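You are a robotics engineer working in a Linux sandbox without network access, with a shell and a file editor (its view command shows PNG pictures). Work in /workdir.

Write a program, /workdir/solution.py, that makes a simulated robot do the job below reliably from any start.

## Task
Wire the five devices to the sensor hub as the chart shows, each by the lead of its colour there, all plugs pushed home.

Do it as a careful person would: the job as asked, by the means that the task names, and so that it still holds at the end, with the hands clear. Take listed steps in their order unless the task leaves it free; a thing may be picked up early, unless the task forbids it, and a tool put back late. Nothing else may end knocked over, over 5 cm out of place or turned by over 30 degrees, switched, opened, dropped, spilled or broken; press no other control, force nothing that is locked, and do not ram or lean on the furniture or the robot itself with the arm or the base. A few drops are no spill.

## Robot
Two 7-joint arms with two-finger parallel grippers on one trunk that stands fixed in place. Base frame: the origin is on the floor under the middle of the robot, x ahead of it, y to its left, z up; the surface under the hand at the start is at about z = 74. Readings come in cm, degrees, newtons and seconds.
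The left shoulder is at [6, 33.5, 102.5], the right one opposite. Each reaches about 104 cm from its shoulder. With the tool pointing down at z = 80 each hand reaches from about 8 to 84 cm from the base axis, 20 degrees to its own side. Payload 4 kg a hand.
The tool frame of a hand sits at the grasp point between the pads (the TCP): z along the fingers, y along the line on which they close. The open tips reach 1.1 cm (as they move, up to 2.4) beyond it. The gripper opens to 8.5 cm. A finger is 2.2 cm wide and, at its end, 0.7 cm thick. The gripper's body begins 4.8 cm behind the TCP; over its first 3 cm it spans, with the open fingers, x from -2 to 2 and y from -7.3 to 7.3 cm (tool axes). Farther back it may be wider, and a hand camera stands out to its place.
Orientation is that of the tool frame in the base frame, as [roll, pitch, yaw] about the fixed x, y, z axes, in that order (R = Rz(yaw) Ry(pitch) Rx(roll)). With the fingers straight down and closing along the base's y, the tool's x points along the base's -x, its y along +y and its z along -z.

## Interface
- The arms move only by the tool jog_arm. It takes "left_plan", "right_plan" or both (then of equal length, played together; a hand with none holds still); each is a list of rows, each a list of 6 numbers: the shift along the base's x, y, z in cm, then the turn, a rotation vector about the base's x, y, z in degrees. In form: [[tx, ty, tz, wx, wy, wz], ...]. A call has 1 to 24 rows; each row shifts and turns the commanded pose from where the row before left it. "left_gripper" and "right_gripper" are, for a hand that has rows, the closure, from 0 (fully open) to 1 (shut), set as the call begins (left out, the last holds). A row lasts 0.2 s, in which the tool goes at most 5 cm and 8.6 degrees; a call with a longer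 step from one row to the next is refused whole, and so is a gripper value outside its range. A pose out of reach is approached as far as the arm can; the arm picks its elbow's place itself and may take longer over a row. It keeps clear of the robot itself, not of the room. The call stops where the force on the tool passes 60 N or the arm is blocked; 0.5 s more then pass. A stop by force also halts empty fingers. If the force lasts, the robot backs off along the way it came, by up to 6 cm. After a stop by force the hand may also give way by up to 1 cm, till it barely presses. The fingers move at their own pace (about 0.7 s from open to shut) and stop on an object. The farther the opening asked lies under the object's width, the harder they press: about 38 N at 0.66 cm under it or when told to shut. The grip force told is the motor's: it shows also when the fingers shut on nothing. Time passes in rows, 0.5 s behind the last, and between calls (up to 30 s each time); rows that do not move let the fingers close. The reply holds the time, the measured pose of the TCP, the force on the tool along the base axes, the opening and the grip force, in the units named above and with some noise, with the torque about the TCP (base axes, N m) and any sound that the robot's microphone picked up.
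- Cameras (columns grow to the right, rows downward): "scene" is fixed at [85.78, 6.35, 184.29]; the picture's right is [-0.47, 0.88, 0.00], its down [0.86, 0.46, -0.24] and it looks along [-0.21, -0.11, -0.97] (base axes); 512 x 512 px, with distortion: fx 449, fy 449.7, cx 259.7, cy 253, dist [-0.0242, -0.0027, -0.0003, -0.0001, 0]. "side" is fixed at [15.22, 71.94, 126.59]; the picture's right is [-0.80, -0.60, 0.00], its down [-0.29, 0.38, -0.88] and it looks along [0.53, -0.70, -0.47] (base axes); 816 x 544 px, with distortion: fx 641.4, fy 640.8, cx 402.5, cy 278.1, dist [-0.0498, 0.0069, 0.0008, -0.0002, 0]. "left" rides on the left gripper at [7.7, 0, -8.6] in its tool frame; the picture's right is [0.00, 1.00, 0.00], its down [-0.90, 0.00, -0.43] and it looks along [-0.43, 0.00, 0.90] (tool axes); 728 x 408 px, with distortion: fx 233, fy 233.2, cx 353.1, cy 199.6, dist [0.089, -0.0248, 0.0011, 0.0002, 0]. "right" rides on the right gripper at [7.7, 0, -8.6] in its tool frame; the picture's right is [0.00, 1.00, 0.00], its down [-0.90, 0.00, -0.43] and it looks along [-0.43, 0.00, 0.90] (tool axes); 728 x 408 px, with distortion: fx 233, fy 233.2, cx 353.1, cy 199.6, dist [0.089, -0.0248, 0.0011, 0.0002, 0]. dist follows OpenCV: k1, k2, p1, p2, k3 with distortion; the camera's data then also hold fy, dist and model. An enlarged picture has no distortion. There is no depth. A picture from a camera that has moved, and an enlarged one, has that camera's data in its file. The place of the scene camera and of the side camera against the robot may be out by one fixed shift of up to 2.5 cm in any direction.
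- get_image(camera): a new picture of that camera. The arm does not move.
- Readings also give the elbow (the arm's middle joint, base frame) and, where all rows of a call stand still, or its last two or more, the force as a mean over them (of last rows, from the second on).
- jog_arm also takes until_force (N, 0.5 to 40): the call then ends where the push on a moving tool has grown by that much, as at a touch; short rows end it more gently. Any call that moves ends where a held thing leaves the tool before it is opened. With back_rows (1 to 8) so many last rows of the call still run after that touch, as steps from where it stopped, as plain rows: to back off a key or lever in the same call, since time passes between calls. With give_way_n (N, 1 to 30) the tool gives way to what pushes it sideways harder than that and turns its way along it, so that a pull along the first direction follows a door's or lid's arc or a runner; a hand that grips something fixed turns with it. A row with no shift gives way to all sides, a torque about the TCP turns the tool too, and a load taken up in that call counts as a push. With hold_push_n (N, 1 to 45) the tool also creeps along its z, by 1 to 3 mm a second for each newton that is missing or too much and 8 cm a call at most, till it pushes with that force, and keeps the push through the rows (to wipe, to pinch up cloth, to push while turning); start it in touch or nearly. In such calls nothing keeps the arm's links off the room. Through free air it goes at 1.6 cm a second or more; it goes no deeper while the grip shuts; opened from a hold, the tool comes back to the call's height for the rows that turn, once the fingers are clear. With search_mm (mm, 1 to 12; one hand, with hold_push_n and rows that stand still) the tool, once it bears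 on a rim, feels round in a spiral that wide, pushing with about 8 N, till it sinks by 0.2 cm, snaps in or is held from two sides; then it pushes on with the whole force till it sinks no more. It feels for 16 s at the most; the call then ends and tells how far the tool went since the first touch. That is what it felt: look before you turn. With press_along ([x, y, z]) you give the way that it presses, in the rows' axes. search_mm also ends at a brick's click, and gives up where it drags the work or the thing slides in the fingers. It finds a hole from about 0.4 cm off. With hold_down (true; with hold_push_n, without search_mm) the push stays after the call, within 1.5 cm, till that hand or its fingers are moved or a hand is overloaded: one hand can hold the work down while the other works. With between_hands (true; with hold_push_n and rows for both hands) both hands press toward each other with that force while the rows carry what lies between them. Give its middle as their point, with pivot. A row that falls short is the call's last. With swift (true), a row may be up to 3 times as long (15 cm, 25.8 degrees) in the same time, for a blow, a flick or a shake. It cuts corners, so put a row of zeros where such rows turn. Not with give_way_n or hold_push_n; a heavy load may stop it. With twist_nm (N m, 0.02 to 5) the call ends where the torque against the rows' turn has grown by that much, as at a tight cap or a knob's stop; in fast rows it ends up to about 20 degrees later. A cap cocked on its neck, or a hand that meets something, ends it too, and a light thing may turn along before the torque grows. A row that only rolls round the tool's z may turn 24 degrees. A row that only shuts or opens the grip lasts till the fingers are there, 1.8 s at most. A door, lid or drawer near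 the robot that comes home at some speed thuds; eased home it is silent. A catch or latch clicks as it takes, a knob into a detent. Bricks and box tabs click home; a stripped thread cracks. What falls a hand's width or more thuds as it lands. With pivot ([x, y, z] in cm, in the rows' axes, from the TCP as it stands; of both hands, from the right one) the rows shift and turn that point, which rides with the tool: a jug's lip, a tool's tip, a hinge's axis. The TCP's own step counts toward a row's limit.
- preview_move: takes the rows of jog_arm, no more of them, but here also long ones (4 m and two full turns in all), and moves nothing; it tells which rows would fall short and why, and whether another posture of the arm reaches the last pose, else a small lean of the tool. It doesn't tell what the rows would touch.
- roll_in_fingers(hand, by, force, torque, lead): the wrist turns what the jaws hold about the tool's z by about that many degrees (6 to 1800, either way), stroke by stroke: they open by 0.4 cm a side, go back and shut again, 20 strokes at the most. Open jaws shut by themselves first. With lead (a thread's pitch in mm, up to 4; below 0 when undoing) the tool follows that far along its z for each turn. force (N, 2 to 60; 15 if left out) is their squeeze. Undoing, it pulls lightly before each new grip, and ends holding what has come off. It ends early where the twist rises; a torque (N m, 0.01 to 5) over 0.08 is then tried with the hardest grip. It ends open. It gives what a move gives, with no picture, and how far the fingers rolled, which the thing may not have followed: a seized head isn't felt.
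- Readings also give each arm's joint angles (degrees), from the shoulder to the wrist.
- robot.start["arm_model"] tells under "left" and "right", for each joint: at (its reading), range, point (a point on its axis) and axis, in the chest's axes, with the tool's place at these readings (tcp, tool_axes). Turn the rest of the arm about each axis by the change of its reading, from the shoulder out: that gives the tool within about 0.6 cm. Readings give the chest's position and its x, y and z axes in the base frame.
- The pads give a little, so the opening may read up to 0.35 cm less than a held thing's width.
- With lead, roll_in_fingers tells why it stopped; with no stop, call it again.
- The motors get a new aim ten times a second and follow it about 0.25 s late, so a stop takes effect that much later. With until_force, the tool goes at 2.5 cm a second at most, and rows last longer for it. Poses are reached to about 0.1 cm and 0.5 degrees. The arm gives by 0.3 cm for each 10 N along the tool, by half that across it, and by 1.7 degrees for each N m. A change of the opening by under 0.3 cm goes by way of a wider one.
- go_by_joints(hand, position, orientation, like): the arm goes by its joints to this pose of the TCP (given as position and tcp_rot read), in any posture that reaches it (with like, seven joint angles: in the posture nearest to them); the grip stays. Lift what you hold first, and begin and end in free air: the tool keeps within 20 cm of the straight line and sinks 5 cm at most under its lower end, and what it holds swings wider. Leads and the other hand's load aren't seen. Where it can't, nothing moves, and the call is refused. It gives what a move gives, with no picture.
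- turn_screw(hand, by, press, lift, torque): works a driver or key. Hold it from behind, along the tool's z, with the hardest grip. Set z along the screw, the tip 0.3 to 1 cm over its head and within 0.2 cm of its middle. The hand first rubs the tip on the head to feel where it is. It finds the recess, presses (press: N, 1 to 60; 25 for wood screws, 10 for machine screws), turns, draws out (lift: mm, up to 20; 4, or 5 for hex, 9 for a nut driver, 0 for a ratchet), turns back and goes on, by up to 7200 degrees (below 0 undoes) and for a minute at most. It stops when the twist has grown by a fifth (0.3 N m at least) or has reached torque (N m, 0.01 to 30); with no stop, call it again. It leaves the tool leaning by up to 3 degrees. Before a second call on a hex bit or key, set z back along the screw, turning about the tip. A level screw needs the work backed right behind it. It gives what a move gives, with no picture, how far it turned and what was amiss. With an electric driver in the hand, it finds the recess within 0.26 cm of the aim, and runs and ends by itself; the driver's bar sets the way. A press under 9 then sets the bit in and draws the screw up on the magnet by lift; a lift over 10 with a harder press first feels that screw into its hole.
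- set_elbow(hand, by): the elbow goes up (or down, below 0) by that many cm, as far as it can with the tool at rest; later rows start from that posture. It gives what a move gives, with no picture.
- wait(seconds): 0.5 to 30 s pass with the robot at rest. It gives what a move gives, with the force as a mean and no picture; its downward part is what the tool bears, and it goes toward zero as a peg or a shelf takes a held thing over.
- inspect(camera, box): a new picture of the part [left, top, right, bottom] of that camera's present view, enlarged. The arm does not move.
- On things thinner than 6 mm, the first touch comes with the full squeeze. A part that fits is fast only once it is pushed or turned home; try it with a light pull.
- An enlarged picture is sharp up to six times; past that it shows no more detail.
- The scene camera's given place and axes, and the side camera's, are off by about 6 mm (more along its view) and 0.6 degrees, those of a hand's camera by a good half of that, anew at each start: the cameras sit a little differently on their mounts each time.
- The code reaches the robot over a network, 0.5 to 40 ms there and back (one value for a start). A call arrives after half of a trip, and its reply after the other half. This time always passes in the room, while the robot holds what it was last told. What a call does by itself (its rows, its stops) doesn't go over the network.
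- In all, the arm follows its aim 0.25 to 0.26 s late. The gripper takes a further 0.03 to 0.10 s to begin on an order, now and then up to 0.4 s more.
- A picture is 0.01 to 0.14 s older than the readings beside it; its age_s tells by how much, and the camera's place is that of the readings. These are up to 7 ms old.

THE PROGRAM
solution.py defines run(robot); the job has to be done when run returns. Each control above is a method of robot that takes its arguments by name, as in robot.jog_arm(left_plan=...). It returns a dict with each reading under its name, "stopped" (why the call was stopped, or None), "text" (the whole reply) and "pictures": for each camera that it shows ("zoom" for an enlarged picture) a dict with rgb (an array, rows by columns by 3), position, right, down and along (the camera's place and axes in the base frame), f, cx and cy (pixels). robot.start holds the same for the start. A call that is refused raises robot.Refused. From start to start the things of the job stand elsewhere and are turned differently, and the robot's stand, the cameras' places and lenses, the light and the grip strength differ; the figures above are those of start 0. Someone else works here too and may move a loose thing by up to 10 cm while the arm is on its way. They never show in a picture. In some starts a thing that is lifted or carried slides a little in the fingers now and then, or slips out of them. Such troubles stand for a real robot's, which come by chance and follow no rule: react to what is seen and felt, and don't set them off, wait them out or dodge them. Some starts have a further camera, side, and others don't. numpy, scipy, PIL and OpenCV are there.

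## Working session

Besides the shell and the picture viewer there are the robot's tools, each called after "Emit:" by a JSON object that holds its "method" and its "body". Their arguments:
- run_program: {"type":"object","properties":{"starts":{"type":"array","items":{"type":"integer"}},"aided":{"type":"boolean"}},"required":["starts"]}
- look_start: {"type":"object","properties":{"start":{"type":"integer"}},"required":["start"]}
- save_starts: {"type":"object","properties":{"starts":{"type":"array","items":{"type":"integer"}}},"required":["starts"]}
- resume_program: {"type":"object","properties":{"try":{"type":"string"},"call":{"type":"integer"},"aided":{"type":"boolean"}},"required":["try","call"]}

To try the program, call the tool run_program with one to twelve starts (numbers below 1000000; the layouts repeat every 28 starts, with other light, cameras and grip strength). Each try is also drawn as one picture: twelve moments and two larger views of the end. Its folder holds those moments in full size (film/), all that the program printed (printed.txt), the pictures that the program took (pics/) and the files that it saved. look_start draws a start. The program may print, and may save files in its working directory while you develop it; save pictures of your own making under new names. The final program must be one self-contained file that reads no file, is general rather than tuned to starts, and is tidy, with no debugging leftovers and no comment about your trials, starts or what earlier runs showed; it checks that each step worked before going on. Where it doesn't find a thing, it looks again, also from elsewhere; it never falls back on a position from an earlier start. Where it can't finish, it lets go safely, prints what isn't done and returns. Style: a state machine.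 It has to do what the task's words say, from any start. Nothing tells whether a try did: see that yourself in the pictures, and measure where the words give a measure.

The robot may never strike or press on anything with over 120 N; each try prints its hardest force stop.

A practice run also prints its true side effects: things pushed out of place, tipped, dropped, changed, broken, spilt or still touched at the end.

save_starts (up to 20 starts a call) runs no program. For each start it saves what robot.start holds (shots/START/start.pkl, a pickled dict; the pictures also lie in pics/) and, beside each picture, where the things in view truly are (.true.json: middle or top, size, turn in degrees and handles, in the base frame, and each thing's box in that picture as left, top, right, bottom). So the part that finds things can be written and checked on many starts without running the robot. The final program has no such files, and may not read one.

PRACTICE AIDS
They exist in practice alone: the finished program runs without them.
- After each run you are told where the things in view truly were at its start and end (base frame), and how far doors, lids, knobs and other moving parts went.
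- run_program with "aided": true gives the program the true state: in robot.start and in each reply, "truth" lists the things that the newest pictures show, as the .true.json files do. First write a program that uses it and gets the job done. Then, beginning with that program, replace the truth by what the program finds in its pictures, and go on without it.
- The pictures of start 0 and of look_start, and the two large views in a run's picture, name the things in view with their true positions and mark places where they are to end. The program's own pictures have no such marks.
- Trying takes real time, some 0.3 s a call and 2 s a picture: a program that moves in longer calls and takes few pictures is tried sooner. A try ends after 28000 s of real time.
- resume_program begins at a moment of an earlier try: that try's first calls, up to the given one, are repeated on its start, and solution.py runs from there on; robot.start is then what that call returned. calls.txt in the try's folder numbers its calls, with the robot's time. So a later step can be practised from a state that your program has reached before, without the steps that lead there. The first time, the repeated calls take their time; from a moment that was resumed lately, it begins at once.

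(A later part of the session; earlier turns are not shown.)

```bash
cd /workdir && sed -n 1,290p src/g_job.py
```

```text
# ---------------------------------------------------------------- the job

# One end of a lead: its socket's ring, the hand that plugs it in, the azimuth that this hand faces,
# and the azimuth of the socket's open side, away from the other leads.
End = namedtuple("End", "ring hand azimuth open_side")


class Lead:
    """One row of the chart: the lead of its colour, from a device to a port."""

    def __init__(self, row, device, port, board):
        self.row, self.port, self.setbacks, self.tried = row, port, 0, []
        self.y = RINGS[5 + device, 1]
        hand = "left" if self.y > RINGS[port, 1] else "right"
        side = SIDE[hand]
        shoulder = [SHOULDER[0], -side * SHOULDER[1]]
        azimuths = board.yaw + side * np.arange(10, -21, -5)
        roomy = [a for a in azimuths if np.linalg.norm((board.rings[port] - 18.5 * heading(a))[:2] - shoulder) > 31]
        to_device, to_port = board.yaw - side * (20 if abs(self.y) > 15 else 35), (roomy or azimuths[-1:])[0]
        self.ends = End(5 + device, hand, to_device, to_device + 90 * side), End(port, OTHER[hand], to_port, to_port + 180)


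class Job:
    """The state machine: each state is a method that does one step and gives the next state."""

    SETBACKS_PER_LEAD, SETBACKS_IN_ALL = 8, 25

    def __init__(self, robot):
        self.rig = Rig(robot)
        self.board = self.chart = self.lead = self.target = None
        self.leads, self.colours = [], {}
        self.grips = {}          # for each hand that holds a plug, that plug in the tool's frame
        self.picker = None       # the hand that holds its plug by the collar
        self.filled = set()      # the rings whose plugs are home
        self.setbacks = self.checks = 0

    def run(self):
        state = self.survey
        while state:
            try:
                state = state()
            except Setback as setback:
                print(f"{state.__name__}: {setback}")
                self.setbacks += 1
                if self.lead:
                    self.lead.setbacks += 1
                state = self.recover if self.setbacks < self.SETBACKS_IN_ALL + 3 else None
        self.report()

    def report(self):
        for hand in list(self.grips):
            self.release(hand)
        if not self.leads:
            print("Not done: the board and the chart could not be made out, so nothing is wired.")
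        for lead in self.leads:
            if self.open_ends(lead):
                print(f"Not done: the lead of the chart's row {lead.row + 1}, to port {lead.port + 1}, is not home.")

    # ------------------------------------------------------------ states

    def survey(self):
        """Find the board, calibrate both hand cameras on its sockets and read the chart."""
        rig, stray = self.rig, 3 * heading(120 * self.setbacks) * (self.setbacks > 0)
        board = next(filter(None, (find_hub(rig.look(hand)) for hand in SIDE)), None)
        if not board:
            rig.reach({hand: (np.array([50, 16 * side, 108]) + 2 * stray, aim(0, 5)) for hand, side in SIDE.items()})
            raise Setback("the hub was not found")
        rig.wall = board.at(0, WALL_Y, 0)[1]
        middle, views = board.origin * [1, 0.5, 1] + [3, 1, 0] + stray, []
        for hand, side in SIDE.items():
            joints = rig.joints(hand)
            if joints[2] > 0 or joints[6] < 0 or rig.arm[hand].strain(joints[None], rig.wall) > 0:
                rig.travel(hand, np.array([52, board.origin[1] + 22 * side, 106]), aim(10 * side, 0))
        for out, height, azimuth, tilt, roll in ((12, 22, 5, 0, 0), (13, 14, 15, 0, 30), (14, 14, 25, 15, 0)):
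            rig.move({hand: (middle + [0, side * out, height], turn([-side * roll, 0, 0]) @ aim(side * azimuth, tilt))
                      for hand, side in SIDE.items()}, gap=8.5)
            views += [(hand, view) for hand in SIDE for view in (rig.look(hand), rig.zoom(hand, board.rings[:5], 2)) if view]
        board, rig.correction = calibrate(board, views)
        rig.move({hand: (np.array([max(middle[0] + 5, 57), middle[1] + 12 * side, 106]), aim(0, 44))
                  for hand, side in SIDE.items()})
        mismatch = 0
        for hand in SIDE:
            corners = [board.at(x, y, z) for x, z in ((18, -4), (33, 21)) for y in (-22, 22)]
            self.chart = Chart(rig.zoom(hand, corners, 3) or rig.look(hand))
            self.colours[hand] = self.chart.lead_colours()
            wide, close = [view.corrected(rig.correction[hand]) for seen_by, view in views if seen_by == hand][:2]
            mismatch = mismatch + self.chart.mismatch(board, wide, close) / 2
        devices, ports = assign(mismatch[0], 0.45), assign(mismatch[1], 0.35)
        self.board = board
        self.leads = sorted((Lead(row, devices[row], ports[row], board) for row in range(5)),
                            key=lambda lead: (abs(lead.y), lead.y if abs(lead.y) < 15 else -lead.y))
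        return self.choose

    def choose(self):
        """Decide what comes next, from what is plugged in and what the hands hold."""
        if not all(map(self.holds, self.grips)):
            raise Setback("a plug has left the fingers")
        if self.grips:
            if self.worn_out(self.lead):
                return self.lay_down
            if self.picker:
                return self.hand_over
            return self.plug_in if len(self.grips) == len(self.open_ends(self.lead)) else self.catch
        self.lead = next((lead for lead in self.leads if self.open_ends(lead) and not self.worn_out(lead)), None)
        if not self.lead or self.rig.heard("pop"):
            return self.check
        return self.seek if len(self.open_ends(self.lead)) == 2 else self.unplug

    def seek(self):
        """Look for a plug of the lead that can be picked up, from one place after another."""
        for x, y, z, tilt in ((2, 30, 24, 0), (0, 12, 24, 0), (6, 30, 26, 20), (-3, 22, 20, 0)):
            self.rig.reach({hand: (self.board.at(x, side * y, z), aim(25 * side, tilt)) for hand, side in SIDE.items()}, gap=8.5)
            for hand, guess in self.candidates()[:5]:
                self.lead.tried.append(guess.middle)
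                plug = self.sight(hand, guess, [1.2, 1.2, 1.5, 180, 20], np.cross(UP, guess.nose), least=0.55, sure=True)
                plug = plug and self.settled(plug, hand)
                for picker in (hand, OTHER[hand]) if plug and self.room(plug) is not None else ():
                    if all(self.rig.arm[picker].posture(*pose, 42, self.rig.wall) is not None
                           for pose in (collar_grip(plug), high_above(plug))):
                        self.target = picker, plug
                        return self.pick
        raise Setback("no plug of the lead was found within reach")

    def pick(self):
        """Grip the plug across its collar and lift the lead off the bench."""
        rig, (hand, plug) = self.rig, self.target
        self.rest(OTHER[hand])
        rig.grip(hand, PICK_GAP)
        rig.travel(hand, *high_above(plug), 42)
        rig.move({hand: collar_grip(plug, 9)})
        plug = self.lying(hand, plug, 2.5)
        for attempt in range(4):
            rig.move({hand: collar_grip(plug, 3)})
            plug = self.lying(hand, plug, 2 if attempt else 1.2)
            aside = self.room(plug)
            if aside is None:
                break
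            if aside:
                plug = self.nudge(hand, plug, aside)
            elif self.lower(hand, *collar_grip(plug)) > 0.45:
                self.plough(hand, plug)
            else:
                self.close(hand, plug)
                self.picker = hand
                outwards = SIDE[hand] * np.clip(30 - SIDE[hand] * (plug.middle[1] - self.board.origin[1]), 0, 6)
                rig.shift(hand, [0, outwards, 22] - 5 * plug.nose * LEVEL, ease=1)
                return self.choose
        raise Setback("the fingers have no room round the plug")

    def hand_over(self):
        """Offer the plug nose down to the other hand, which takes it by the body."""
        rig, giver = self.rig, self.picker
        taker, side = OTHER[giver], SIDE[giver]
        offered, forward, fingers = self.station(giver)
        rig.move({giver: self.aloft(giver)}, speed=3, ease=4)
        if self.pass_back(self.measure(giver)) is None:
            return self.lay_down
        position, axes = leaning_grip(offered, forward, PASS_BACK)
        rig.grip(taker, 4)
        rig.travel(taker, position - 5 * axes[:, 2] - [0, 12 * side, 0], axes, 42)
        rig.move({giver: self.holding(giver, offered, np.cross(offered.nose, fingers))}, speed=3, ease=4)
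        back = self.pass_back(self.measure(giver))
        if back is None:
            return self.lay_down
        plug = self.grips[giver].carried(*rig.pose(giver))
        self.approach(taker, plug, forward, back, 5, gap=4)
        seen = self.sight(taker, plug, [0.6, 0.6, 0.6, 3, 3], least=0.4)
        plug = Plug((plug.middle + seen.middle) / 2, plug.nose) if seen else plug
        self.approach(taker, plug, forward, back, 1.7, gap=3, speed=2)
        self.approach(taker, plug, forward, back, 0, speed=1)
        self.close(taker, plug)
        self.release(giver)
        rig.shift(giver, -6 * rig.pose(giver)[1][:, 2])
        return self.choose

    def catch(self):
        """Hold the lead up by one plug and take the hanging one with the free hand."""
        rig, (holder,) = self.rig, self.grips
        hand, side = OTHER[holder], -SIDE[holder]
        top, forward, _ = self.station(hand)
        goal = self.holding(holder, top, np.cross(forward, top.nose))
        if not near(rig.pose(holder), goal, 3, 20):
            self.rest(hand)
            rig.shift(holder, max(112 - rig.pose(holder)[0][2], 0) * UP, speed=2, ease=2)
            rig.reach({holder: goal}, speed=2, ease=4)
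        rig.grip(hand, 6)
        rig.travel(hand, np.array([51, top.at(0)[1] + 10 * side, 103]), aim(-15 * side, LEAN - 5), 47)
        plug = self.sight(hand, Plug(top.at(0) + [5.6, -5.6 * side, -22.8], -UP), [1.5, 3, 3, 12, 12])
        for shift in ([0, 0, 0], [-4, 4 * side, -3], [6, 4 * side, 0]):
            if not plug:
                rig.shift(hand, np.array(shift))
                plug = self.sight(hand, Plug(top.at(0) + [4, -side, -22], -UP), [3.5, 9, 8, 45, 45], least=0.5, sure=True)
        if not plug:
            self.measure(holder)
            raise Setback("the hanging plug was not seen")
        angle, forward = catching(plug, side, rig.pose(holder))
        if angle:       # a curled cable holds the plug aslant
            (position, axes), spin, plug = rig.pose(holder), turn(angle * UP), plug.turned(angle)
            self.approach(hand, plug, forward, GRIP_BACK, 11, level=True, speed=3.5)
            rig.move({holder: (plug.middle + spin @ (position - plug.middle), spin @ axes)}, speed=2, ease=4)
        self.approach(hand, plug, forward, GRIP_BACK, 7, level=True, speed=3.5)
        plug = self.calm(hand, plug)
        self.approach(hand, plug, forward, GRIP_BACK, 0, speed=1.5)
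        plug = self.sight(hand, plug, [1, 1.5, 1.5, 10, 10]) or plug
        self.approach(hand, plug, forward, GRIP_BACK, 0, speed=1)
        self.close(hand, plug)
        if not self.well_held(hand):
            self.release(hand, 6)
            raise Setback("the plug was caught askew")
        if angle:
            rig.move({holder: goal}, speed=2)
        rig.move({h: (np.array([53, top.at(0)[1] + 10 * SIDE[h], z]), aim(-15 * SIDE[h], LEAN))
                  for h, z in ((hand, 101), (holder, 105))})
        return self.choose

    def plug_in(self):
        """Push the next end home: first the device's, then the hub's."""
        rig, board, (device, port) = self.rig, self.board, self.lead.ends
        end, side = self.open_ends(self.lead)[0], SIDE[device.hand]
        if end is device:
            rig.move({device.hand: (board.at(8, self.lead.y + side, 20), aim(device.azimuth, LEAN)),
                      port.hand: (board.at(0, self.lead.y - 16 * side, 20), aim(port.azimuth + 10 * side, LEAN))})
        else:
            self.hover(end, 13, 1.5)
        if not self.insert(end):
            self.release(end.hand)
            raise Setback("the plug would not go home in this grip")
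        self.filled.add(end.ring)
        self.release(end.hand, 2.6)
        fingers = rig.pose(end.hand)[1][:, 2]
        rig.shift(end.hand, -6 * fingers, speed=2.5)
        rig.shift(end.hand, 7 * UP - (5 if end is device else 2) * fingers)
        if end is device:
            rig.move({end.hand: (board.at(4, side * 30, 24), aim(10 * side, 10))})
        return self.choose

    def unplug(self):
        """Take the plugged end of a lead whose other end has got away, to begin it anew."""
        rig, (end,) = self.rig, [end for end in self.lead.ends if end.ring in self.filled]
        plug, forward = self.seated(end), heading(end.azimuth)
        self.rest(OTHER[end.hand])
        position, axes = leaning_grip(plug, forward, GRIP_BACK)
        rig.reach({end.hand: (position - 8 * axes[:, 2] + 9 * UP, axes)}, gap=3)
        self.approach(end.hand, plug, forward, GRIP_BACK, 6)
        if not self.sight(end.hand, plug, [1, 0.5, 0.5, 5, 5], least=0.4) and self.is_empty(end.hand, end):
            self.filled.discard(end.ring)
            raise Setback("the plugged end has come out too")
        self.approach(end.hand, plug, forward, GRIP_BACK, 0, speed=1.5)
        self.close(end.hand, plug)
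        self.filled.discard(end.ring)
        rig.shift(end.hand, 4 * UP, speed=0.7)
        rig.heard("pop")
        return self.choose

    def lay_down(self):
        """Put the lead back on the bench beside the board."""
        rig, board = self.rig, self.board
        hand, *others = sorted(self.grips, key=lambda hand: -rig.pose(hand)[0][2])
        for other in others:
            self.release(other)
        if len(self.open_ends(self.lead)) == 2:
            x, y, _ = board.at(0, 35 * SIDE[hand], 0)
            high, low = (aim(180, 0),) * 2 if self.picker else (aim(10 * SIDE[hand], 15), aim(10 * SIDE[hand], -20))
            if self.picker:
                rig.move({hand: self.aloft(hand)}, speed=3, ease=4)
            else:
                rig.shift(hand, max(112 - rig.pose(hand)[0][2], 0) * UP, speed=2)
                rig.reach({hand: (np.array([max(x, 50), y, 112]), high)}, speed=3, ease=3)
            rig.move({hand: (np.array([min(x + 15, 63), y, 102]), high)}, speed=2.5, ease=3)
            rig.move({hand: (np.array([x + 1, y, TABLE_Z + 6]), low)}, speed=2.5)
            rig.shift(hand, -3.4 * UP, speed=0.5, touch=4)
        self.release(hand)
        raise Setback("the lead was put down")

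    def check(self):
        """Look at every plug that should be home, and note the ones that have come out."""
        unseen = [(lead, end) for lead in self.leads for end in lead.ends if end.ring in self.filled]
        empty, self.checks = set(), self.checks + 1
        for x, y, z, azimuth, tilt in ((-1, 20, 21, 15, 20), (6, 13, 21, 0, 35), (12, 25, 21, 0, 0)):
            if unseen:
                self.rig.reach({hand: (self.board.at(x, side * y, z), aim(-side * azimuth, tilt))
                                for hand, side in SIDE.items()}, gap=8.5)
            for lead, end in list(unseen):
                home = self.seated(end)
                for hand in sorted(SIDE, key=lambda hand: -SIDE[hand] * RINGS[end.ring, 1]):
                    plug = self.sight(hand, home, [1.5, 0.3, 0.3, 5, 5], least=0.42, lead=lead)
                    if plug and abs(plug.middle[2] - home.middle[2]) < 0.65:
                        unseen.remove((lead, end))
```

```bash
cd /workdir && sed -n 290,560p src/g_job.py; cat faults.py; cat spy.py
```

```text
                        unseen.remove((lead, end))
                        break
                    if plug and plug.score > 0.55 or self.is_empty(hand, end):
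                        empty.add(end)
        lost = {end.ring for _, end in unseen if end in empty}
        self.filled -= lost
        self.rig.heard("pop")
        for lead, end in unseen:
            print(f"check: a plug of row {lead.row + 1} " + ("has come out" if end in empty else "snapped in but is hidden"))
        return self.choose if (lost or self.lead) and self.checks < 8 else None

    def recover(self):
        """Find out what the hands still hold and draw them clear of the board."""
        rig = self.rig
        rig.call("wait", seconds=0.5)
        for hand in SIDE:
            if not self.holds(hand) and (hand in self.grips or rig.opening(hand) < 2.4):
                self.release(hand, np.clip(rig.opening(hand) + 1, 2.8, 8.5))
        for hand in SIDE:
            try:
                self.withdraw(hand)
            except Setback:
                rig.travel(hand, np.array([52, rig.pose(hand)[0][1] + 8 * SIDE[hand], 106]), aim(0, 20))
        if self.leads:
            return self.choose
        return self.survey if self.setbacks < 5 else None

    # ------------------------------------------------------------ seeing

    def sight(self, hand, guess, reach, side=None, least=0.45, sure=False, lead=None):
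        """The lead's plug near a guess, or None; sure also rules out the other leads' colours."""
        row, (colours, paper) = (lead or self.lead).row, self.colours[hand]
        view = self.rig.zoom(hand, [guess.at(0), guess.at(PLUG_END)], 1.2 + max(reach[:2]) + reach[3] / 70)
        if not view:
            return None
        side = np.cross(guess.nose, guess.middle - view.position) if side is None else side
        shade = 0.7 if hand in self.grips else 1
        plug = fit_plug(view, shade * colours[row], paper, guess, reach, side)
        return plug if plug.score >= least and (not sure or likeliest_colour(view, plug, colours, paper) == row) else None

    def candidates(self):
        """Where each hand's camera shows something like the lead's plug, the most promising first."""
        board, found = self.board, []
        for hand, side in SIDE.items():
            view, (colours, paper) = self.rig.look(hand), self.colours[hand]
            points = grid(board.at(TABLE_EDGE_X + 25, 28 * side, 0.75 - HUB_HEIGHT), *board.axes.T[:2], 50, 64, 0.2)
            for plug in glimpses(view, colours[self.lead.row], paper, points):
                back = view.position - plug.middle
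                ray = plug.middle + np.arange(8, -0.1, -0.25)[:, None] * back / back[2]
                plug.middle = ray[np.argmax(ray[:, 2] < board.top(ray, [PLATE, *BLOCKS], 0) + 0.8)]
                distance = np.linalg.norm(plug.middle[:2] - [SHOULDER[0], side * SHOULDER[1]])
                doubts = [(ray[:, 2] < np.maximum(board.top(ray, BLOCKS, 0.5), self.chart.top(ray))).any(),
                          0.6 * (view.project(plug.middle)[1] > view.centre[1] + 0.1 * view.fy),
                          0.5 * sum(np.linalg.norm(plug.middle - place) < 3 for place in self.lead.tried),
                          max(distance - 58, 0) / 15]
                found += [(sum(doubts) - np.log(plug.score), hand, plug)] if distance < 74 else []
        return [entry[1:] for entry in sorted(found, key=lambda entry: entry[0])]

    def settled(self, plug, hand):
        """The plug moved along the line of sight on to what it lies on, unless it is clearly above that."""
        ray = plug.middle - self.rig.camera(hand).position
        above = plug.middle[2] - self.board.top(plug.middle, [PLATE, *BLOCKS], -0.3) - 0.75
        if above > 0.6 + 0.025 * np.linalg.norm(ray):
            return plug
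        nose = plug.nose * LEVEL if abs(plug.nose[2]) < 0.12 else plug.nose
        return Plug(plug.middle - above * ray / ray[2], nose, plug.score)

    def lying(self, hand, guess, reach):
        plug = self.sight(hand, guess, [reach, reach, reach, 35, 20], least=0.5, sure=True)
        if not plug:
            raise Setback("the plug is not where it was seen")
        return self.settled(plug, hand)

    def calm(self, hand, plug):
        """The hanging plug, once it has stopped swinging."""
        last = None
        for _ in range(8):
            seen = self.sight(hand, plug, [1.5, 2.5, 3, 18, 18])
            if seen and last and np.linalg.norm(seen.middle - last.middle) < 0.4:
                return seen.halfway(last)
            if last or not seen:
                self.rig.call("wait", seconds=2.4)
            last, plug = seen, plug.halfway(seen or plug)
        raise Setback("the hanging plug did not come to rest")

    def measure(self, hand):
        """How the plug sits in the fingers now; None if it is not seen there."""
        if not self.holds(hand):
            raise Setback(f"the plug has left the {hand} hand")
        pose = self.rig.pose(hand)
        guess, closing = self.grips[hand].carried(*pose), pose[1][:, 1]
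        plug = self.sight(hand, guess, [0.8, 0.3, 1, 3, 10], closing, least=0.42)
        if not plug or plug.score < 0.57:
            plug = self.sight(hand, guess, [2.5, 0.3, 3, 3, 40], closing, least=plug.score + 0.05 if plug else 0.45) or plug
        if plug:
            self.grips[hand] = plug.gripped(*pose)
        return plug and self.grips[hand]

    def seated(self, end):
        return Plug(self.board.rings[end.ring] + (PLUG_END / 2 - HOME_DEPTH) * UP, -UP)

    def is_empty(self, hand, end):
        ring = self.board.rings[end.ring]
        view = self.rig.zoom(hand, ring, 2.5)
        return bool(view) and spot_hole(view, ring, 0.3) is not None

    # ------------------------------------------------------------ handling

    def open_ends(self, lead):
        return [end for end in lead.ends if end.ring not in self.filled]

    def worn_out(self, lead):
        return lead.setbacks >= self.SETBACKS_PER_LEAD or self.setbacks >= self.SETBACKS_IN_ALL

    def holds(self, hand):
        return hand in self.grips and 1.25 < self.rig.opening(hand) < 1.9

    def close(self, hand, plug):
        self.rig.grip(hand, 0)
        self.grips[hand] = plug.gripped(*self.rig.pose(hand))
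        if not self.holds(hand):
            raise Setback(f"the {hand} hand missed the plug")

    def release(self, hand, gap=PICK_GAP):
        self.grips.pop(hand, None)
        self.picker = None if self.picker == hand else self.picker
        self.rig.grip(hand, gap)

    def rest(self, hand):
        self.rig.reach({hand: (self.board.at(2, 30 * SIDE[hand], 24), aim(25 * SIDE[hand], 0))})

    def withdraw(self, hand):
        """Draw a hand up from the board, and an empty one also back from the other hand."""
        rig = self.rig
        position, axes = rig.pose(hand)
        if hand in self.grips:
            if position[2] < 94:
                rig.shift(hand, (20 if self.picker else 5) * UP, speed=2.5)
        elif position[2] < 98 or np.linalg.norm(position - rig.pose(OTHER[hand])[0]) < 8:
            rig.shift(hand, -5 * axes[:, 2], speed=2.5)
            rig.shift(hand, max(99 - rig.pose(hand)[0][2], 0) * UP)

    def room(self, plug):
        """How far a lying plug has to be pushed aside for the fingers to get round it; None if that is no help."""
        position, axes = collar_grip(plug)
        standing = [(x - 1, x + 1, y, 1, z + 6) for x, y, z in RINGS[sorted(self.filled)]]

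        def clear(shift):
            corners = position + shift + GRIPPER @ axes.T
            below = np.maximum(self.board.top(corners, [PLATE, *BLOCKS, *standing], 0.3), self.chart.top(corners))
            return (corners[:, 2] > below - 0.15).all() and corners[:, 1].min() > self.rig.wall + 0.5

        shifts = (0, 0.6, -0.6, 1.2, -1.2, 1.8, -1.8, 2.4, -2.4) if clear(0.7 * UP) else ()
        return next((aside for aside in shifts if clear(aside * axes[:, 1])), None)

    def nudge(self, hand, plug, aside):
        """Push a plug away from the plate's edge with one finger, which stays just above the plate."""
        position, axes = collar_grip(plug, 0.7)
        self.rig.move({hand: (position - 1.4 * plug.nose, axes)}, speed=0.5, touch=8)
        self.rig.shift(hand, (aside + 1.4 * np.sign(aside)) * axes[:, 1], speed=0.5, touch=10)
        self.rig.shift(hand, 2 * UP)
        return Plug(plug.middle + (aside + 0.5 * np.sign(aside)) * axes[:, 1], plug.nose)

    def lower(self, hand, position, axes):
        """Lower the fingers to a pose just over the bench; gives by how much something keeps them above it."""
        self.rig.move({hand: (position + 1.6 * UP, axes)}, speed=1.5)
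        if not self.rig.move({hand: (position, axes)}, speed=0.4, touch=8):
            self.rig.shift(hand, 0.15 * UP)
        return self.rig.pose(hand)[0][2] - position[2]

    def plough(self, hand, plug):
        """Run the open fingers along a plug from its front, which pushes away what lies beside it."""
        (position, axes), ahead = collar_grip(plug), plug.nose * LEVEL
        self.rig.move({hand: collar_grip(plug, 3)})
        self.rig.shift(hand, 4 * ahead)
        self.lower(hand, position + 4 * ahead, axes)
        self.rig.shift(hand, -6.5 * ahead, speed=0.5, touch=12)
        self.rig.shift(hand, 2.5 * UP)

    def aloft(self, hand):
        """The pose beside the board in which a lead that is held by the collar hangs free."""
        side, (x, y, _) = SIDE[hand], self.board.origin
        return np.array([max(x - 2, 50), y + 30 * side, 119]), turn([-20 * side, 0, 0]) @ aim(180, 0)

    def station(self, giver):
        """Where the plug is handed over, the way that the taker faces, and that of the giver's fingers."""
        level = aim(-85 * SIDE[giver], 70)
        forward = SIDE[giver] * level[:, 1]
        nose = np.cos(np.radians(20)) * level[:, 0] - np.sin(np.radians(20)) * forward
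        tip = np.array([47, 0.7 * self.board.origin[1] + 0.75, 118])
        return Plug(tip - PLUG_END / 2 * nose, nose), forward, level[:, 2]

    def holding(self, hand, plug, closing):
        """The tool's pose that brings the held plug to a place, with the fingers closing along a direction."""
        held = self.grips[hand]
        axes = tool_axes(plug.nose, closing) @ tool_axes(held.nose, np.array([0, 1, 0])).T
        return plug.middle - axes @ held.middle, axes

    @staticmethod
    def pass_back(held):
        """How far behind its tip the taker can grip a plug that is held by the collar; None if nowhere."""
        if not held or abs(held.nose[2]) > 0.45:
            return None
        back = max((1.1 - held.at(0)[0]) / abs(held.nose[0]) + 3.05, PASS_BACK)
        return back if back < 6.1 else None

    def approach(self, hand, plug, forward, back, distance, level=False, **options):
        """Bring the open fingers within a distance of their place on a plug, along themselves or square to it."""
        position, axes = leaning_grip(plug, forward, back)
        way = square_to(forward, plug.nose) if level else axes[:, 2]
        self.rig.move({hand: (position - distance * way, axes)}, **options)

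    def hover(self, end, height, aside=0.0, **options):
        """Bring the held plug's tip over its socket, or so far towards its open side."""
        middle = self.board.rings[end.ring] + (height + PLUG_END / 2) * UP + aside * heading(end.open_side)
        self.rig.move({end.hand: self.holding(end.hand, Plug(middle, -UP), heading(end.azimuth + 90))}, **options)

    def depth(self, end):
        return self.board.rings[end.ring, 2] - self.grips[end.hand].carried(*self.rig.pose(end.hand)).at(0)[2]

    def insert(self, end):
        """Put the plug into its socket, feeling for the hole if it meets the rim, and push until it snaps.

        The plug comes in from the side, so that a cable over the socket is pushed away and not pinched.
        """
        for attempt, aside in enumerate((3, -3, 3, -3)):
            self.hover(end, 2.5, aside, speed=3)
            if not self.well_held(end.hand):
                return False
            self.hover(end, 0.4, aside, speed=1)
            if attempt:
                self.hover(end, 0.3, -0.8 * aside, speed=1)
            self.hover(end, 0.6, speed=1)
            if not self.well_held(end.hand):
                return False
            self.hover(end, 0.3, speed=1)
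            self.rig.heard("snap")
            if self.push(end, 10) < ENTERED:
                self.push(end, 10, search_mm=4 + attempt)
            if self.depth(end) > ENTERED and self.push(end, 20) > 0.9 and self.rig.heard("snap"):
                return True
            self.rig.shift(end.hand, 5 * UP, speed=0.7)
        return False

    def well_held(self, hand):
        held = self.measure(hand)
        return bool(held) and 0.3 < held.nose[0] < 0.82 and held.at(0) @ held.nose > 4

    def push(self, end, force, **options):
        """Press the held plug down with a force; gives its depth in the socket."""
        self.rig.call("jog_arm", **{end.hand + "_plan": [[0] * 6] * 6}, hold_push_n=force, press_along=[0, 0, -1], **options)
        if not self.holds(end.hand):
            raise Setback("the plug has left the fingers")
        return self.depth(end)


def run(robot):
    Job(robot).run()


def PREP(job, spy):
    seed = int(round(abs(spy.start['left_position'][0] * 100) + abs(spy.start['right_position'][1] * 100)))
    rng = np.random.default_rng(seed)
    kinds = list(rng.permutation(['lift', 'dev', 'port', rng.choice(['late', '']), '']))
    print('faults', [str(k) for k in kinds]); done = set()
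    def due(kind):
        i = job.leads.index(job.lead)
        if kinds[i] == kind and i not in done: done.add(i); return True
    def drop(hand): job.rig.grip(hand, 3.2); job.rig.call('wait', seconds=1); job.rig.grip(hand, 0)
    measure, plug_in, pass_back, pick = job.measure, job.plug_in, job.pass_back, job.pick
    def pick2():
        r = pick()
        if due('lift'): drop(job.picker); raise Setback('fault: dropped')
        return r
    def measure2(hand):
        if job.picker and abs(job.rig.pose(hand)[0][1] - job.board.origin[1]) > 20 and due('aloft'): drop(hand)
        return measure(hand)
    def plug_in2():
        device, port = job.lead.ends
        if len(job.grips) == 2:
            if due('dev'): drop(device.hand); raise Setback('fault: dropped')
            elif due('port'): drop(port.hand); raise Setback('fault: dropped')
            elif due('lay2'): return job.lay_down
        elif due('late'): drop(port.hand)
        return plug_in()
    def pass_back2(held):
        return None if abs(job.rig.pose(job.picker)[0][1] - job.board.origin[1]) < 20 and due('lay') else pass_back(held)
    plug_in2.__name__ = 'plug_in'; pick2.__name__ = 'pick'
    job.measure, job.plug_in, job.pass_back, job.pick = measure2, plug_in2, pass_back2, pick2


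# ---------------------------------------------------------------- development wrapper
import pickle, sys, time, traceback
LOG = []; OUT = open('log.txt', 'w'); np.set_printoptions(suppress=True, precision=2, linewidth=200)
def say(*a): print(*a, file=OUT, flush=True)
def where():
    f = sys._getframe(); out = []
    while f:
        if isinstance(f.f_locals.get('self'), Job) and f.f_code.co_name not in ('run', '<lambda>', '<dictcomp>', '<listcomp>', '<genexpr>', 'wrapped'): out.append(f.f_code.co_name if out and 0 else '%s:%d' % (f.f_code.co_name, f.f_lineno))
        f = f.f_back
    return '>'.join(out[::-1][:2])
class Spy:
    def __init__(s, r): s.r = r; s.start = r.start; s.Refused = r.Refused; s.n = 0; s.truth = None; s.t = r.start['t']
    def __getattr__(s, name):
        def f(**k):
            try: r = getattr(s.r, name)(**k)
            except s.Refused as e: s.n += 1; say(s.n, 'REFUSED', name, where(), e); raise
            s.n += 1; s.t = r.get('t', s.t)
            if name in ('get_image', 'inspect'):
                T = r.get('truth'); s.truth = T['things'] if isinstance(T, dict) else T
                pic = dict(list(r['pictures'].values())[0]); pic['jpg'] = cv2.imencode('.jpg', pic.pop('rgb')[..., ::-1], [1, 97, cv2.IMWRITE_JPEG_SAMPLING_FACTOR, cv2.IMWRITE_JPEG_SAMPLING_FACTOR_444])[1]
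                LOG.append(dict(n=s.n, tag=where(), cam=k['camera'], pic=pic, truth=s.truth, last={k: v for k, v in r.items() if k not in ('pictures', 'truth', 'text', 'arm_model')}))
                if len(LOG) == 1: say('picture reply keys', list(r))
            else:
                extra = [l for l in r['text'].splitlines() if l.startswith('heard')]
                say('%d %s %.1f %s' % (s.n, name[:3], r['t'], where()), *['%s %s op %.2f q %s ey %.0f F %s' % (h[0].upper(), r[h + '_position'], r[h + '_opening'], [round(x) for x in r[h + '_joint angles']], r[h + '_elbow'][1], [round(x) for x in r[h + '_wrist_force']]) for h in SIDE if h + '_plan' in k or k.get('hand') == h], (r['stopped'] or '')[:260 if 'search_mm' in k else 90], *extra)
            return r
        return f
NAMES = ['grey', 'black', 'yellow', 'green', 'orange']
def run(robot):
    spy = Spy(robot); job = Job(spy); real_fit = fit_plug
    def fit(view, colour, paper, guess, reach, side):
        t0 = time.process_time(); plug = real_fit(view, colour, paper, guess, reach, side)
        hand = LOG[-1]['cam']; row = int(np.argmin(np.minimum(np.abs(job.colours[hand][0] - colour).sum(1), np.abs(0.7 * job.colours[hand][0] - colour).sum(1)))); err = ''
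        P = [np.array(t['centre']) for t in spy.truth or [] if t['name'] == NAMES[row] + ' plug']
        if P: err = 'err %s' % min((plug.middle - p for p in P), key=np.linalg.norm)
        LOG[-1].update(row=row, guess=(guess.middle, guess.nose), reach=reach, side=side, fit=(plug.middle, plug.nose, plug.score), correction=job.rig.correction[hand], colours=job.colours[hand])
        say('  %d fit %s %s %s score %.2f col %s at %s nose %s moved %s %s cpu %.1f' % (spy.n, where(), hand[0], NAMES[row], plug.score, NAMES[likeliest_colour(view, plug, job.colours[hand][0], paper)], plug.middle, plug.nose, plug.middle - guess.middle, err, time.process_time() - t0))
        return plug
    globals()['fit_plug'] = fit
    def wrap(name):
        inner = getattr(job, name)
        def wrapped(*a, **k):
            r = inner(*a, **k)
            if name == 'measure' and r: say('    held tip %s nose %s' % (r.at(0), r.nose))
            if name == 'survey': say('BOARD', job.board.origin, job.board.yaw, job.rig.correction, job.chart.place, [(l.row, l.y, l.port) for l in job.leads], job.colours)
            if name == 'room': say('    room', r)
            if name == 'depth': say('    depth %.2f' % r)
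            if name == 'candidates': say('    candidates', [(h[0], g.middle[:2].round().tolist()) for h, g in r[:8]])
            return r
        wrapped.__name__ = name; setattr(job, name, wrapped)
    for name in ('measure', 'survey', 'room', 'depth', 'candidates'): wrap(name)
    import builtins
    globals()['print'] = lambda *a, **k: (builtins.print(*a, **k), None) if k else (builtins.print('%d %.0f' % (spy.n, spy.t), *a), say('!!!', *a))
    try:
        if 'PREP' in globals(): PREP(job, spy)
        job.run()
    except Exception:
        print(traceback.format_exc()[-900:])
    print('end: filled', len(job.filled), 'setbacks', job.setbacks)
    pickle.dump(LOG, open('log.pkl', 'wb'))
```

```bash
cd /workdir && cat src/*.py spy.py faults.py > solution.py && python -m py_compile solution.py
```

```text
(no output)
```

Emit:
{"method": "run_program", "body": {"starts": [24,25,26,27,5,12], "aided": true}}

```text
start 24: the program ran to its end; ended at 904 s after 638 calls; force stops 0; side effects: none; picture: runs/031_start24/film.png
truly, at the start (base frame, cm): grey lead middle [69.5, -26.2, 74.3]; grey plug middle [52.3, -28.8, 74.7], turned -159.0 degrees; grey plug middle [86.7, -23.6, 74.7], turned -156.0 degrees; black lead middle [82.5, -38.2, 74.3]; black plug middle [65.3, -41.1, 74.7], turned -114.0 degrees; black plug middle [99.6, -35.3, 74.7], turned -126.0 degrees; yellow lead middle [75.8, 35.0, 74.3]; yellow plug middle [58.4, 35.5, 74.7], turned -171.0 degrees; yellow plug middle [93.1, 33.3, 74.7], turned -179.0 degrees; green lead middle [71.4, -37.5, 74.4]; green plug middle [54.1, -36.4, 74.7], turned -123.0 degrees; green plug middle [88.8, -38.5, 74.8], turned -2.0 degrees; orange lead middle [76.6, 36.2, 74.7]; orange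 plug middle [60.2, 30.4, 74.7], turned 112.0 degrees; orange plug middle [93.7, 39.6, 74.7], turned -80.0 degrees
truly, at the end (base frame, cm): grey lead middle [64.7, 12.6, 85.7]; grey plug middle [67.9, 22.4, 82.0], turned 70.0 degrees; grey plug middle [57.9, 2.5, 79.8], turned -2.0 degrees; black lead middle [67.2, 2.4, 80.1]; black plug middle [68.5, 16.3, 75.9], turned -114.0 degrees; black plug middle [64.6, -10.4, 77.5], turned 10.0 degrees; yellow lead middle [63.9, -4.0, 85.2]; yellow plug middle [57.9, -5.9, 79.8], turned -80.0 degrees; yellow plug middle [67.9, 2.5, 80.6], turned -30.0 degrees; green lead middle [65.7, 1.6, 83.4]; green plug middle [57.9, 6.7, 79.8], turned 112.0 degrees; green plug middle [67.9, -7.5, 81.2], turned 4.0 degrees; orange lead middle [62.7, -11.1, 87.5]; orange plug middle [67.9, -17.5, 81.0], turned -10.0 degrees; orange plug middle [57.9, -1.7, 79.8], turned -60.0 degrees; wiring chart middle [91.9, 3.6, 87.3], turned -72.0 degrees
0 0 faults ['lift', 'port', 'late', '', 'dev']
37 49 pick: fault: dropped
148 228 plug_in: fault: dropped
257 408 plug_in: the plug has left the right hand
268 424 choose: a plug has left the fingers
304 459 seek: no plug of the lead was found within reach
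337 495 seek: no plug of the lead was found within reach
370 531 seek: no plug of the lead was found within reach
403 568 seek: no plug of the lead was found within reach
436 606 seek: no plug of the lead was found within reach
469 642 seek: no plug of the lead was found within reach
580 823 plug_in: fault: dropped
638 897 Not done: the lead of the chart's row 2, to port 1, is not home.
638 897 end: filled 8 setbacks 11

start 25: the program ran to its end; ended at 855 s after 623 calls; force stops 0; side effects: sw grey lead a on the floor; sw grey lead b on the floor; picture: runs/031_start25/film.png
truly, at the start (base frame, cm): grey lead middle [65.0, -31.9, 74.5]; grey plug middle [47.7, -30.4, 74.7], turned 128.0 degrees; grey plug middle [82.3, -33.4, 74.7], turned -68.0 degrees; black lead middle [74.8, -45.1, 74.3]; black plug middle [57.5, -46.4, 74.7], turned -162.0 degrees; black plug middle [92.2, -43.7, 74.7], turned -162.0 degrees; yellow lead middle [65.6, 24.2, 74.3]; yellow plug middle [48.2, 24.9, 74.7], turned -170.0 degrees; yellow plug middle [83.0, 23.4, 74.7], turned -161.0 degrees; green lead middle [67.3, -32.4, 74.5]; green plug middle [50.3, -35.7, 74.7], turned -84.0 degrees; green plug middle [83.7, -26.7, 74.7], turned 107.0 degrees; orange lead middle [75.7, 34.9, 74.3]; orange plug middle [58.4, 33.7, 74.7], turned -164.0 degrees; orange plug middle [93.1, 36.1, 74.7], turned -154.0 degrees; wiring chart middle [82.4, -2.2, 87.3], turned -101.0 degrees
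truly, at the end (base frame, cm): grey lead middle [33.8, -36.5, 0.6]; grey plug middle [51.1, -34.8, 0.7], turned -80.0 degrees; black lead middle [60.5, 5.8, 82.9]; black plug middle [62.9, 7.5, 82.0], turned 56.0 degrees; black plug middle [52.9, 5.9, 79.8], turned -18.0 degrees; yellow lead middle [59.1, -9.3, 85.5]; yellow plug middle [52.9, -10.9, 79.8], turned -80.0 degrees; yellow plug middle [62.9, -2.5, 80.6], turned -34.0 degrees; green lead middle [60.1, -3.0, 86.9]; green plug middle [52.8, 1.7, 79.8], turned 6.0 degrees; green plug middle [62.9, -12.5, 81.2], turned 67.0 degrees; orange lead middle [60.7, -15.1, 84.4]; orange plug middle [62.9, -22.5, 81.0], turned -70.0 degrees; orange plug middle [52.9, -6.7, 79.8], turned -11.0 degrees; wiring chart middle [82.4, -2.2, 87.3], turned -101.0 degrees
0 0 faults ['dev', '', 'port', 'lift', '']
34 47 pick: a move was stopped: stopped in row 8 (left hand): the held thing left the tool; the commanded pose is now the measured one
81 124 plug_in: fault: dropped
234 365 plug_in: fault: dropped
310 477 pick: fault: dropped
344 511 seek: no plug of the lead was found within reach
377 547 seek: no plug of the lead was found within reach
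410 583 seek: no plug of the lead was found within reach
443 620 seek: no plug of the lead was found within reach
476 658 seek: no plug of the lead was found within reach
509 695 seek: no plug of the lead was found within reach
542 732 seek: no plug of the lead was found within reach
623 845 Not done: the lead of the chart's row 1, to port 3, is not home.
623 845 end: filled 8 setbacks 11

start 26: the program ran to its end; ended at 719 s after 453 calls; force stops 0; side effects: none; picture: runs/031_start26/film.png
truly, at the start (base frame, cm): grey lead middle [61.6, -24.2, 74.3]; grey plug middle [44.3, -25.4, 74.7], turned -164.0 degrees; grey plug middle [79.0, -23.0, 74.7], turned -161.0 degrees; black lead middle [55.4, -38.7, 74.3]; black plug middle [38.7, -33.7, 74.7], turned 177.0 degrees; black plug middle [72.0, -43.7, 74.7], turned 177.0 degrees; yellow lead middle [57.3, 37.6, 74.3]; yellow plug middle [39.9, 37.6, 74.7], turned -168.0 degrees; yellow plug middle [74.7, 37.7, 74.7], turned -158.0 degrees; green lead middle [68.4, -29.8, 74.3]; green plug middle [51.0, -30.0, 74.7], turned -166.0 degrees; green plug middle [85.8, -29.5, 74.7], turned -166.0 degrees; orange lead middle [69.5, 40.8, 74.3]; orange plug middle [52.3, 43.6, 74.7], turned -177.0 degrees; orange plug middle [86.7, 38.1, 74.7], turned -167.0 degrees; wiring chart middle [76.9, 2.6, 87.3], turned -97.0 degrees
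truly, at the end (base frame, cm): grey lead middle [55.1, 17.5, 85.2]; grey plug middle [57.9, 27.4, 82.0], turned 69.0 degrees; grey plug middle [48.0, 7.5, 79.8], turned -19.0 degrees; black lead middle [56.5, 16.1, 84.1]; black plug middle [47.9, 15.9, 79.8], turned -63.0 degrees; black plug middle [57.9, 17.5, 82.0], turned 115.0 degrees; yellow lead middle [53.8, 0.5, 85.3]; yellow plug middle [47.9, -0.9, 79.8], turned -80.0 degrees; yellow plug middle [57.9, 7.5, 80.6], turned -34.0 degrees; green lead middle [55.1, 7.4, 84.7]; green plug middle [47.9, 11.7, 79.8], turned 90.0 degrees; green plug middle [57.9, -2.5, 81.2], turned 20.0 degrees; orange lead middle [55.7, -5.1, 84.4]; orange plug middle [57.9, -12.5, 81.0], turned -70.0 degrees; orange plug middle [47.9, 3.3, 79.8], turned -11.0 degrees; wiring chart middle [76.9, 2.6, 87.3], turned -97.0 degrees
0 0 faults ['dev', '', 'lift', 'port', '']
64 93 plug_in: fault: dropped
198 300 pick: fault: dropped
323 520 plug_in: fault: dropped
453 709 end: filled 10 setbacks 3

start 27: the program ran to its end; ended at 780 s after 472 calls; force stops 0; side effects: none; picture: runs/031_start27/film.png
truly, at the start (base frame, cm): grey lead middle [53.6, -16.9, 74.4]; grey plug middle [36.3, -16.0, 74.7], turned -108.0 degrees; grey plug middle [70.6, -19.2, 74.8], turned -14.0 degrees; black lead middle [55.2, -30.4, 74.3]; black plug middle [37.8, -31.3, 74.7], turned -164.0 degrees; black plug middle [72.6, -29.6, 74.7], turned -164.0 degrees; yellow lead middle [54.3, 44.9, 74.3]; yellow plug middle [36.9, 45.1, 74.7], turned -169.0 degrees; yellow plug middle [71.7, 44.6, 74.7], turned -159.0 degrees; green lead middle [64.2, -16.8, 74.4]; green plug middle [46.9, -14.7, 74.8], turned -4.0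 degrees; green plug middle [81.4, -19.2, 74.7], turned -118.0 degrees; orange lead middle [64.0, 49.4, 74.3]; orange plug middle [46.7, 47.3, 74.7], turned -161.0 degrees; orange plug middle [81.3, 51.5, 74.7], turned -151.0 degrees; wiring chart middle [75.6, 9.3, 87.3], turned -82.0 degrees
truly, at the end (base frame, cm): grey lead middle [49.5, 22.6, 85.3]; grey plug middle [52.9, 32.4, 82.0], turned 69.0 degrees; grey plug middle [42.8, 12.5, 79.8], turned -4.0 degrees; black lead middle [50.7, 20.9, 83.4]; black plug middle [52.8, 22.5, 82.0], turned 55.0 degrees; black plug middle [42.8, 20.9, 79.8], turned -13.0 degrees; yellow lead middle [48.9, 5.8, 86.1]; yellow plug middle [42.9, 4.1, 79.8], turned -81.0 degrees; yellow plug middle [52.9, 12.5, 80.6], turned -38.0 degrees; green lead middle [49.9, 12.5, 84.7]; green plug middle [42.9, 16.7, 79.8], turned 110.0 degrees; green plug middle [52.9, 2.5, 81.2], turned 9.0 degrees; orange lead middle [45.7, -2.3, 86.6]; orange plug middle [52.8, -7.5, 81.1], turned -115.0 degrees; orange plug middle [42.8, 8.3, 79.8], turned -3.0 degrees; wiring chart middle [75.6, 9.3, 87.3], turned -82.0 degrees
0 0 faults ['lift', '', 'port', '', 'dev']
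40 53 pick: fault: dropped
232 382 plug_in: fault: dropped
405 666 plug_in: fault: dropped
472 771 end: filled 10 setbacks 3

start 5: the program ran to its end; ended at 733 s after 466 calls; force stops 0; side effects: none; picture: runs/031_start5/film.png
truly, at the start (base frame, cm): grey lead middle [72.9, -24.0, 74.3]; grey plug middle [55.8, -25.3, 74.7], turned 171.0 degrees; grey plug middle [90.0, -20.9, 74.7], turned -171.0 degrees; black lead middle [79.0, -35.6, 74.3]; black plug middle [62.0, -38.9, 74.7], turned -173.0 degrees; black plug middle [96.1, -31.8, 74.7], turned -155.0 degrees; yellow lead middle [74.1, 33.4, 74.5]; yellow plug middle [57.1, 34.5, 74.8], turned -24.0 degrees; yellow plug middle [91.3, 35.6, 74.7], turned 145.0 degrees; green lead middle [67.5, -28.9, 74.3]; green plug middle [50.9, -32.0, 74.7], turned 175.0 degrees; green plug middle [81.9, -19.7, 74.8], turned 46.0 degrees; orange lead middle [65.2, 31.6, 74.3]; orange plug middle [48.2, 28.0, 74.7], turned -176.0 degrees; orange plug middle [81.9, 36.1, 74.7], turned -134.0 degrees
truly, at the end (base frame, cm): grey lead middle [64.7, 12.7, 85.5]; grey plug middle [67.9, 22.4, 82.0], turned 69.0 degrees; grey plug middle [57.9, 2.5, 79.8], turned -5.0 degrees; black lead middle [65.8, 11.1, 83.6]; black plug middle [67.9, 12.5, 82.0], turned 55.0 degrees; black plug middle [57.9, 10.9, 79.8], turned -5.0 degrees; yellow lead middle [62.6, -1.6, 81.9]; yellow plug middle [57.8, -5.9, 79.8], turned -139.0 degrees; yellow plug middle [67.9, 2.5, 80.6], turned -33.0 degrees; green lead middle [65.2, 2.4, 84.8]; green plug middle [57.9, 6.7, 79.8], turned 80.0 degrees; green plug middle [67.9, -7.5, 81.2], turned 18.0 degrees; orange lead middle [61.1, -12.0, 87.0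]; orange plug middle [67.9, -17.5, 81.0], turned -115.0 degrees; orange plug middle [57.9, -1.7, 79.8], turned -13.0 degrees; wiring chart middle [96.1, 8.3, 87.3], turned -88.0 degrees
0 0 faults ['port', 'lift', '', '', 'dev']
64 95 plug_in: fault: dropped
131 202 pick: fault: dropped
384 605 plug_in: fault: dropped
409 654 catch: the hanging plug did not come to rest
466 723 end: filled 10 setbacks 4

start 12: the program ran to its end; ended at 691 s after 432 calls; force stops 0; side effects: none; picture: runs/031_start12/film.png
truly, at the start (base frame, cm): grey lead middle [55.0, -31.8, 74.5]; grey plug middle [38.1, -28.2, 74.7], turned -168.0 degrees; grey plug middle [70.6, -38.8, 74.8], turned -39.0 degrees; black lead middle [74.9, -43.2, 74.3]; black plug middle [57.5, -42.9, 74.7], turned -167.0 degrees; black plug middle [92.3, -43.4, 74.7], turned -167.0 degrees; yellow lead middle [55.7, 27.6, 74.3]; yellow plug middle [38.6, 24.3, 74.7], turned -157.0 degrees; yellow plug middle [72.8, 30.9, 74.7], turned -147.0 degrees; green lead middle [71.2, -30.7, 74.3]; green plug middle [54.7, -36.3, 74.7], turned -141.0 degrees; green plug middle [88.1, -26.8, 74.7], turned -162.0 degrees; orange lead middle [59.9, 35.3, 74.3]; orange plug middle [42.5, 35.5, 74.7], turned -169.0 degrees; orange plug middle [77.3, 35.0, 74.7], turned -159.0 degrees; wiring chart middle [77.0, 2.7, 87.3], turned -92.0 degrees
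truly, at the end (base frame, cm): grey lead middle [54.7, 7.8, 85.4]; grey plug middle [57.9, 17.5, 82.0], turned 130.0 degrees; grey plug middle [47.9, -2.5, 79.8], turned -51.0 degrees; black lead middle [55.8, 6.0, 83.7]; black plug middle [57.9, 7.5, 82.0], turned 55.0 degrees; black plug middle [47.9, 5.9, 79.8], turned -6.0 degrees; yellow lead middle [53.9, -9.5, 85.1]; yellow plug middle [47.9, -10.9, 79.8], turned -85.0 degrees; yellow plug middle [57.9, -2.5, 80.6], turned -36.0 degrees; green lead middle [55.1, -2.7, 84.9]; green plug middle [47.9, 1.7, 79.8], turned 80.0 degrees; green plug middle [57.8, -12.5, 81.2], turned 20.0 degrees; orange lead middle [55.7, -15.0, 84.2]; orange plug middle [57.9, -22.5, 81.0], turned -70.0 degrees; orange plug middle [47.8, -6.7, 79.8], turned -11.0 degrees; wiring chart middle [77.0, 2.7, 87.3], turned -92.0 degrees
0 0 faults ['dev', '', 'lift', '', 'port']
63 108 plug_in: fault: dropped
192 312 pick: fault: dropped
376 611 plug_in: fault: dropped
432 678 end: filled 10 setbacks 3
```

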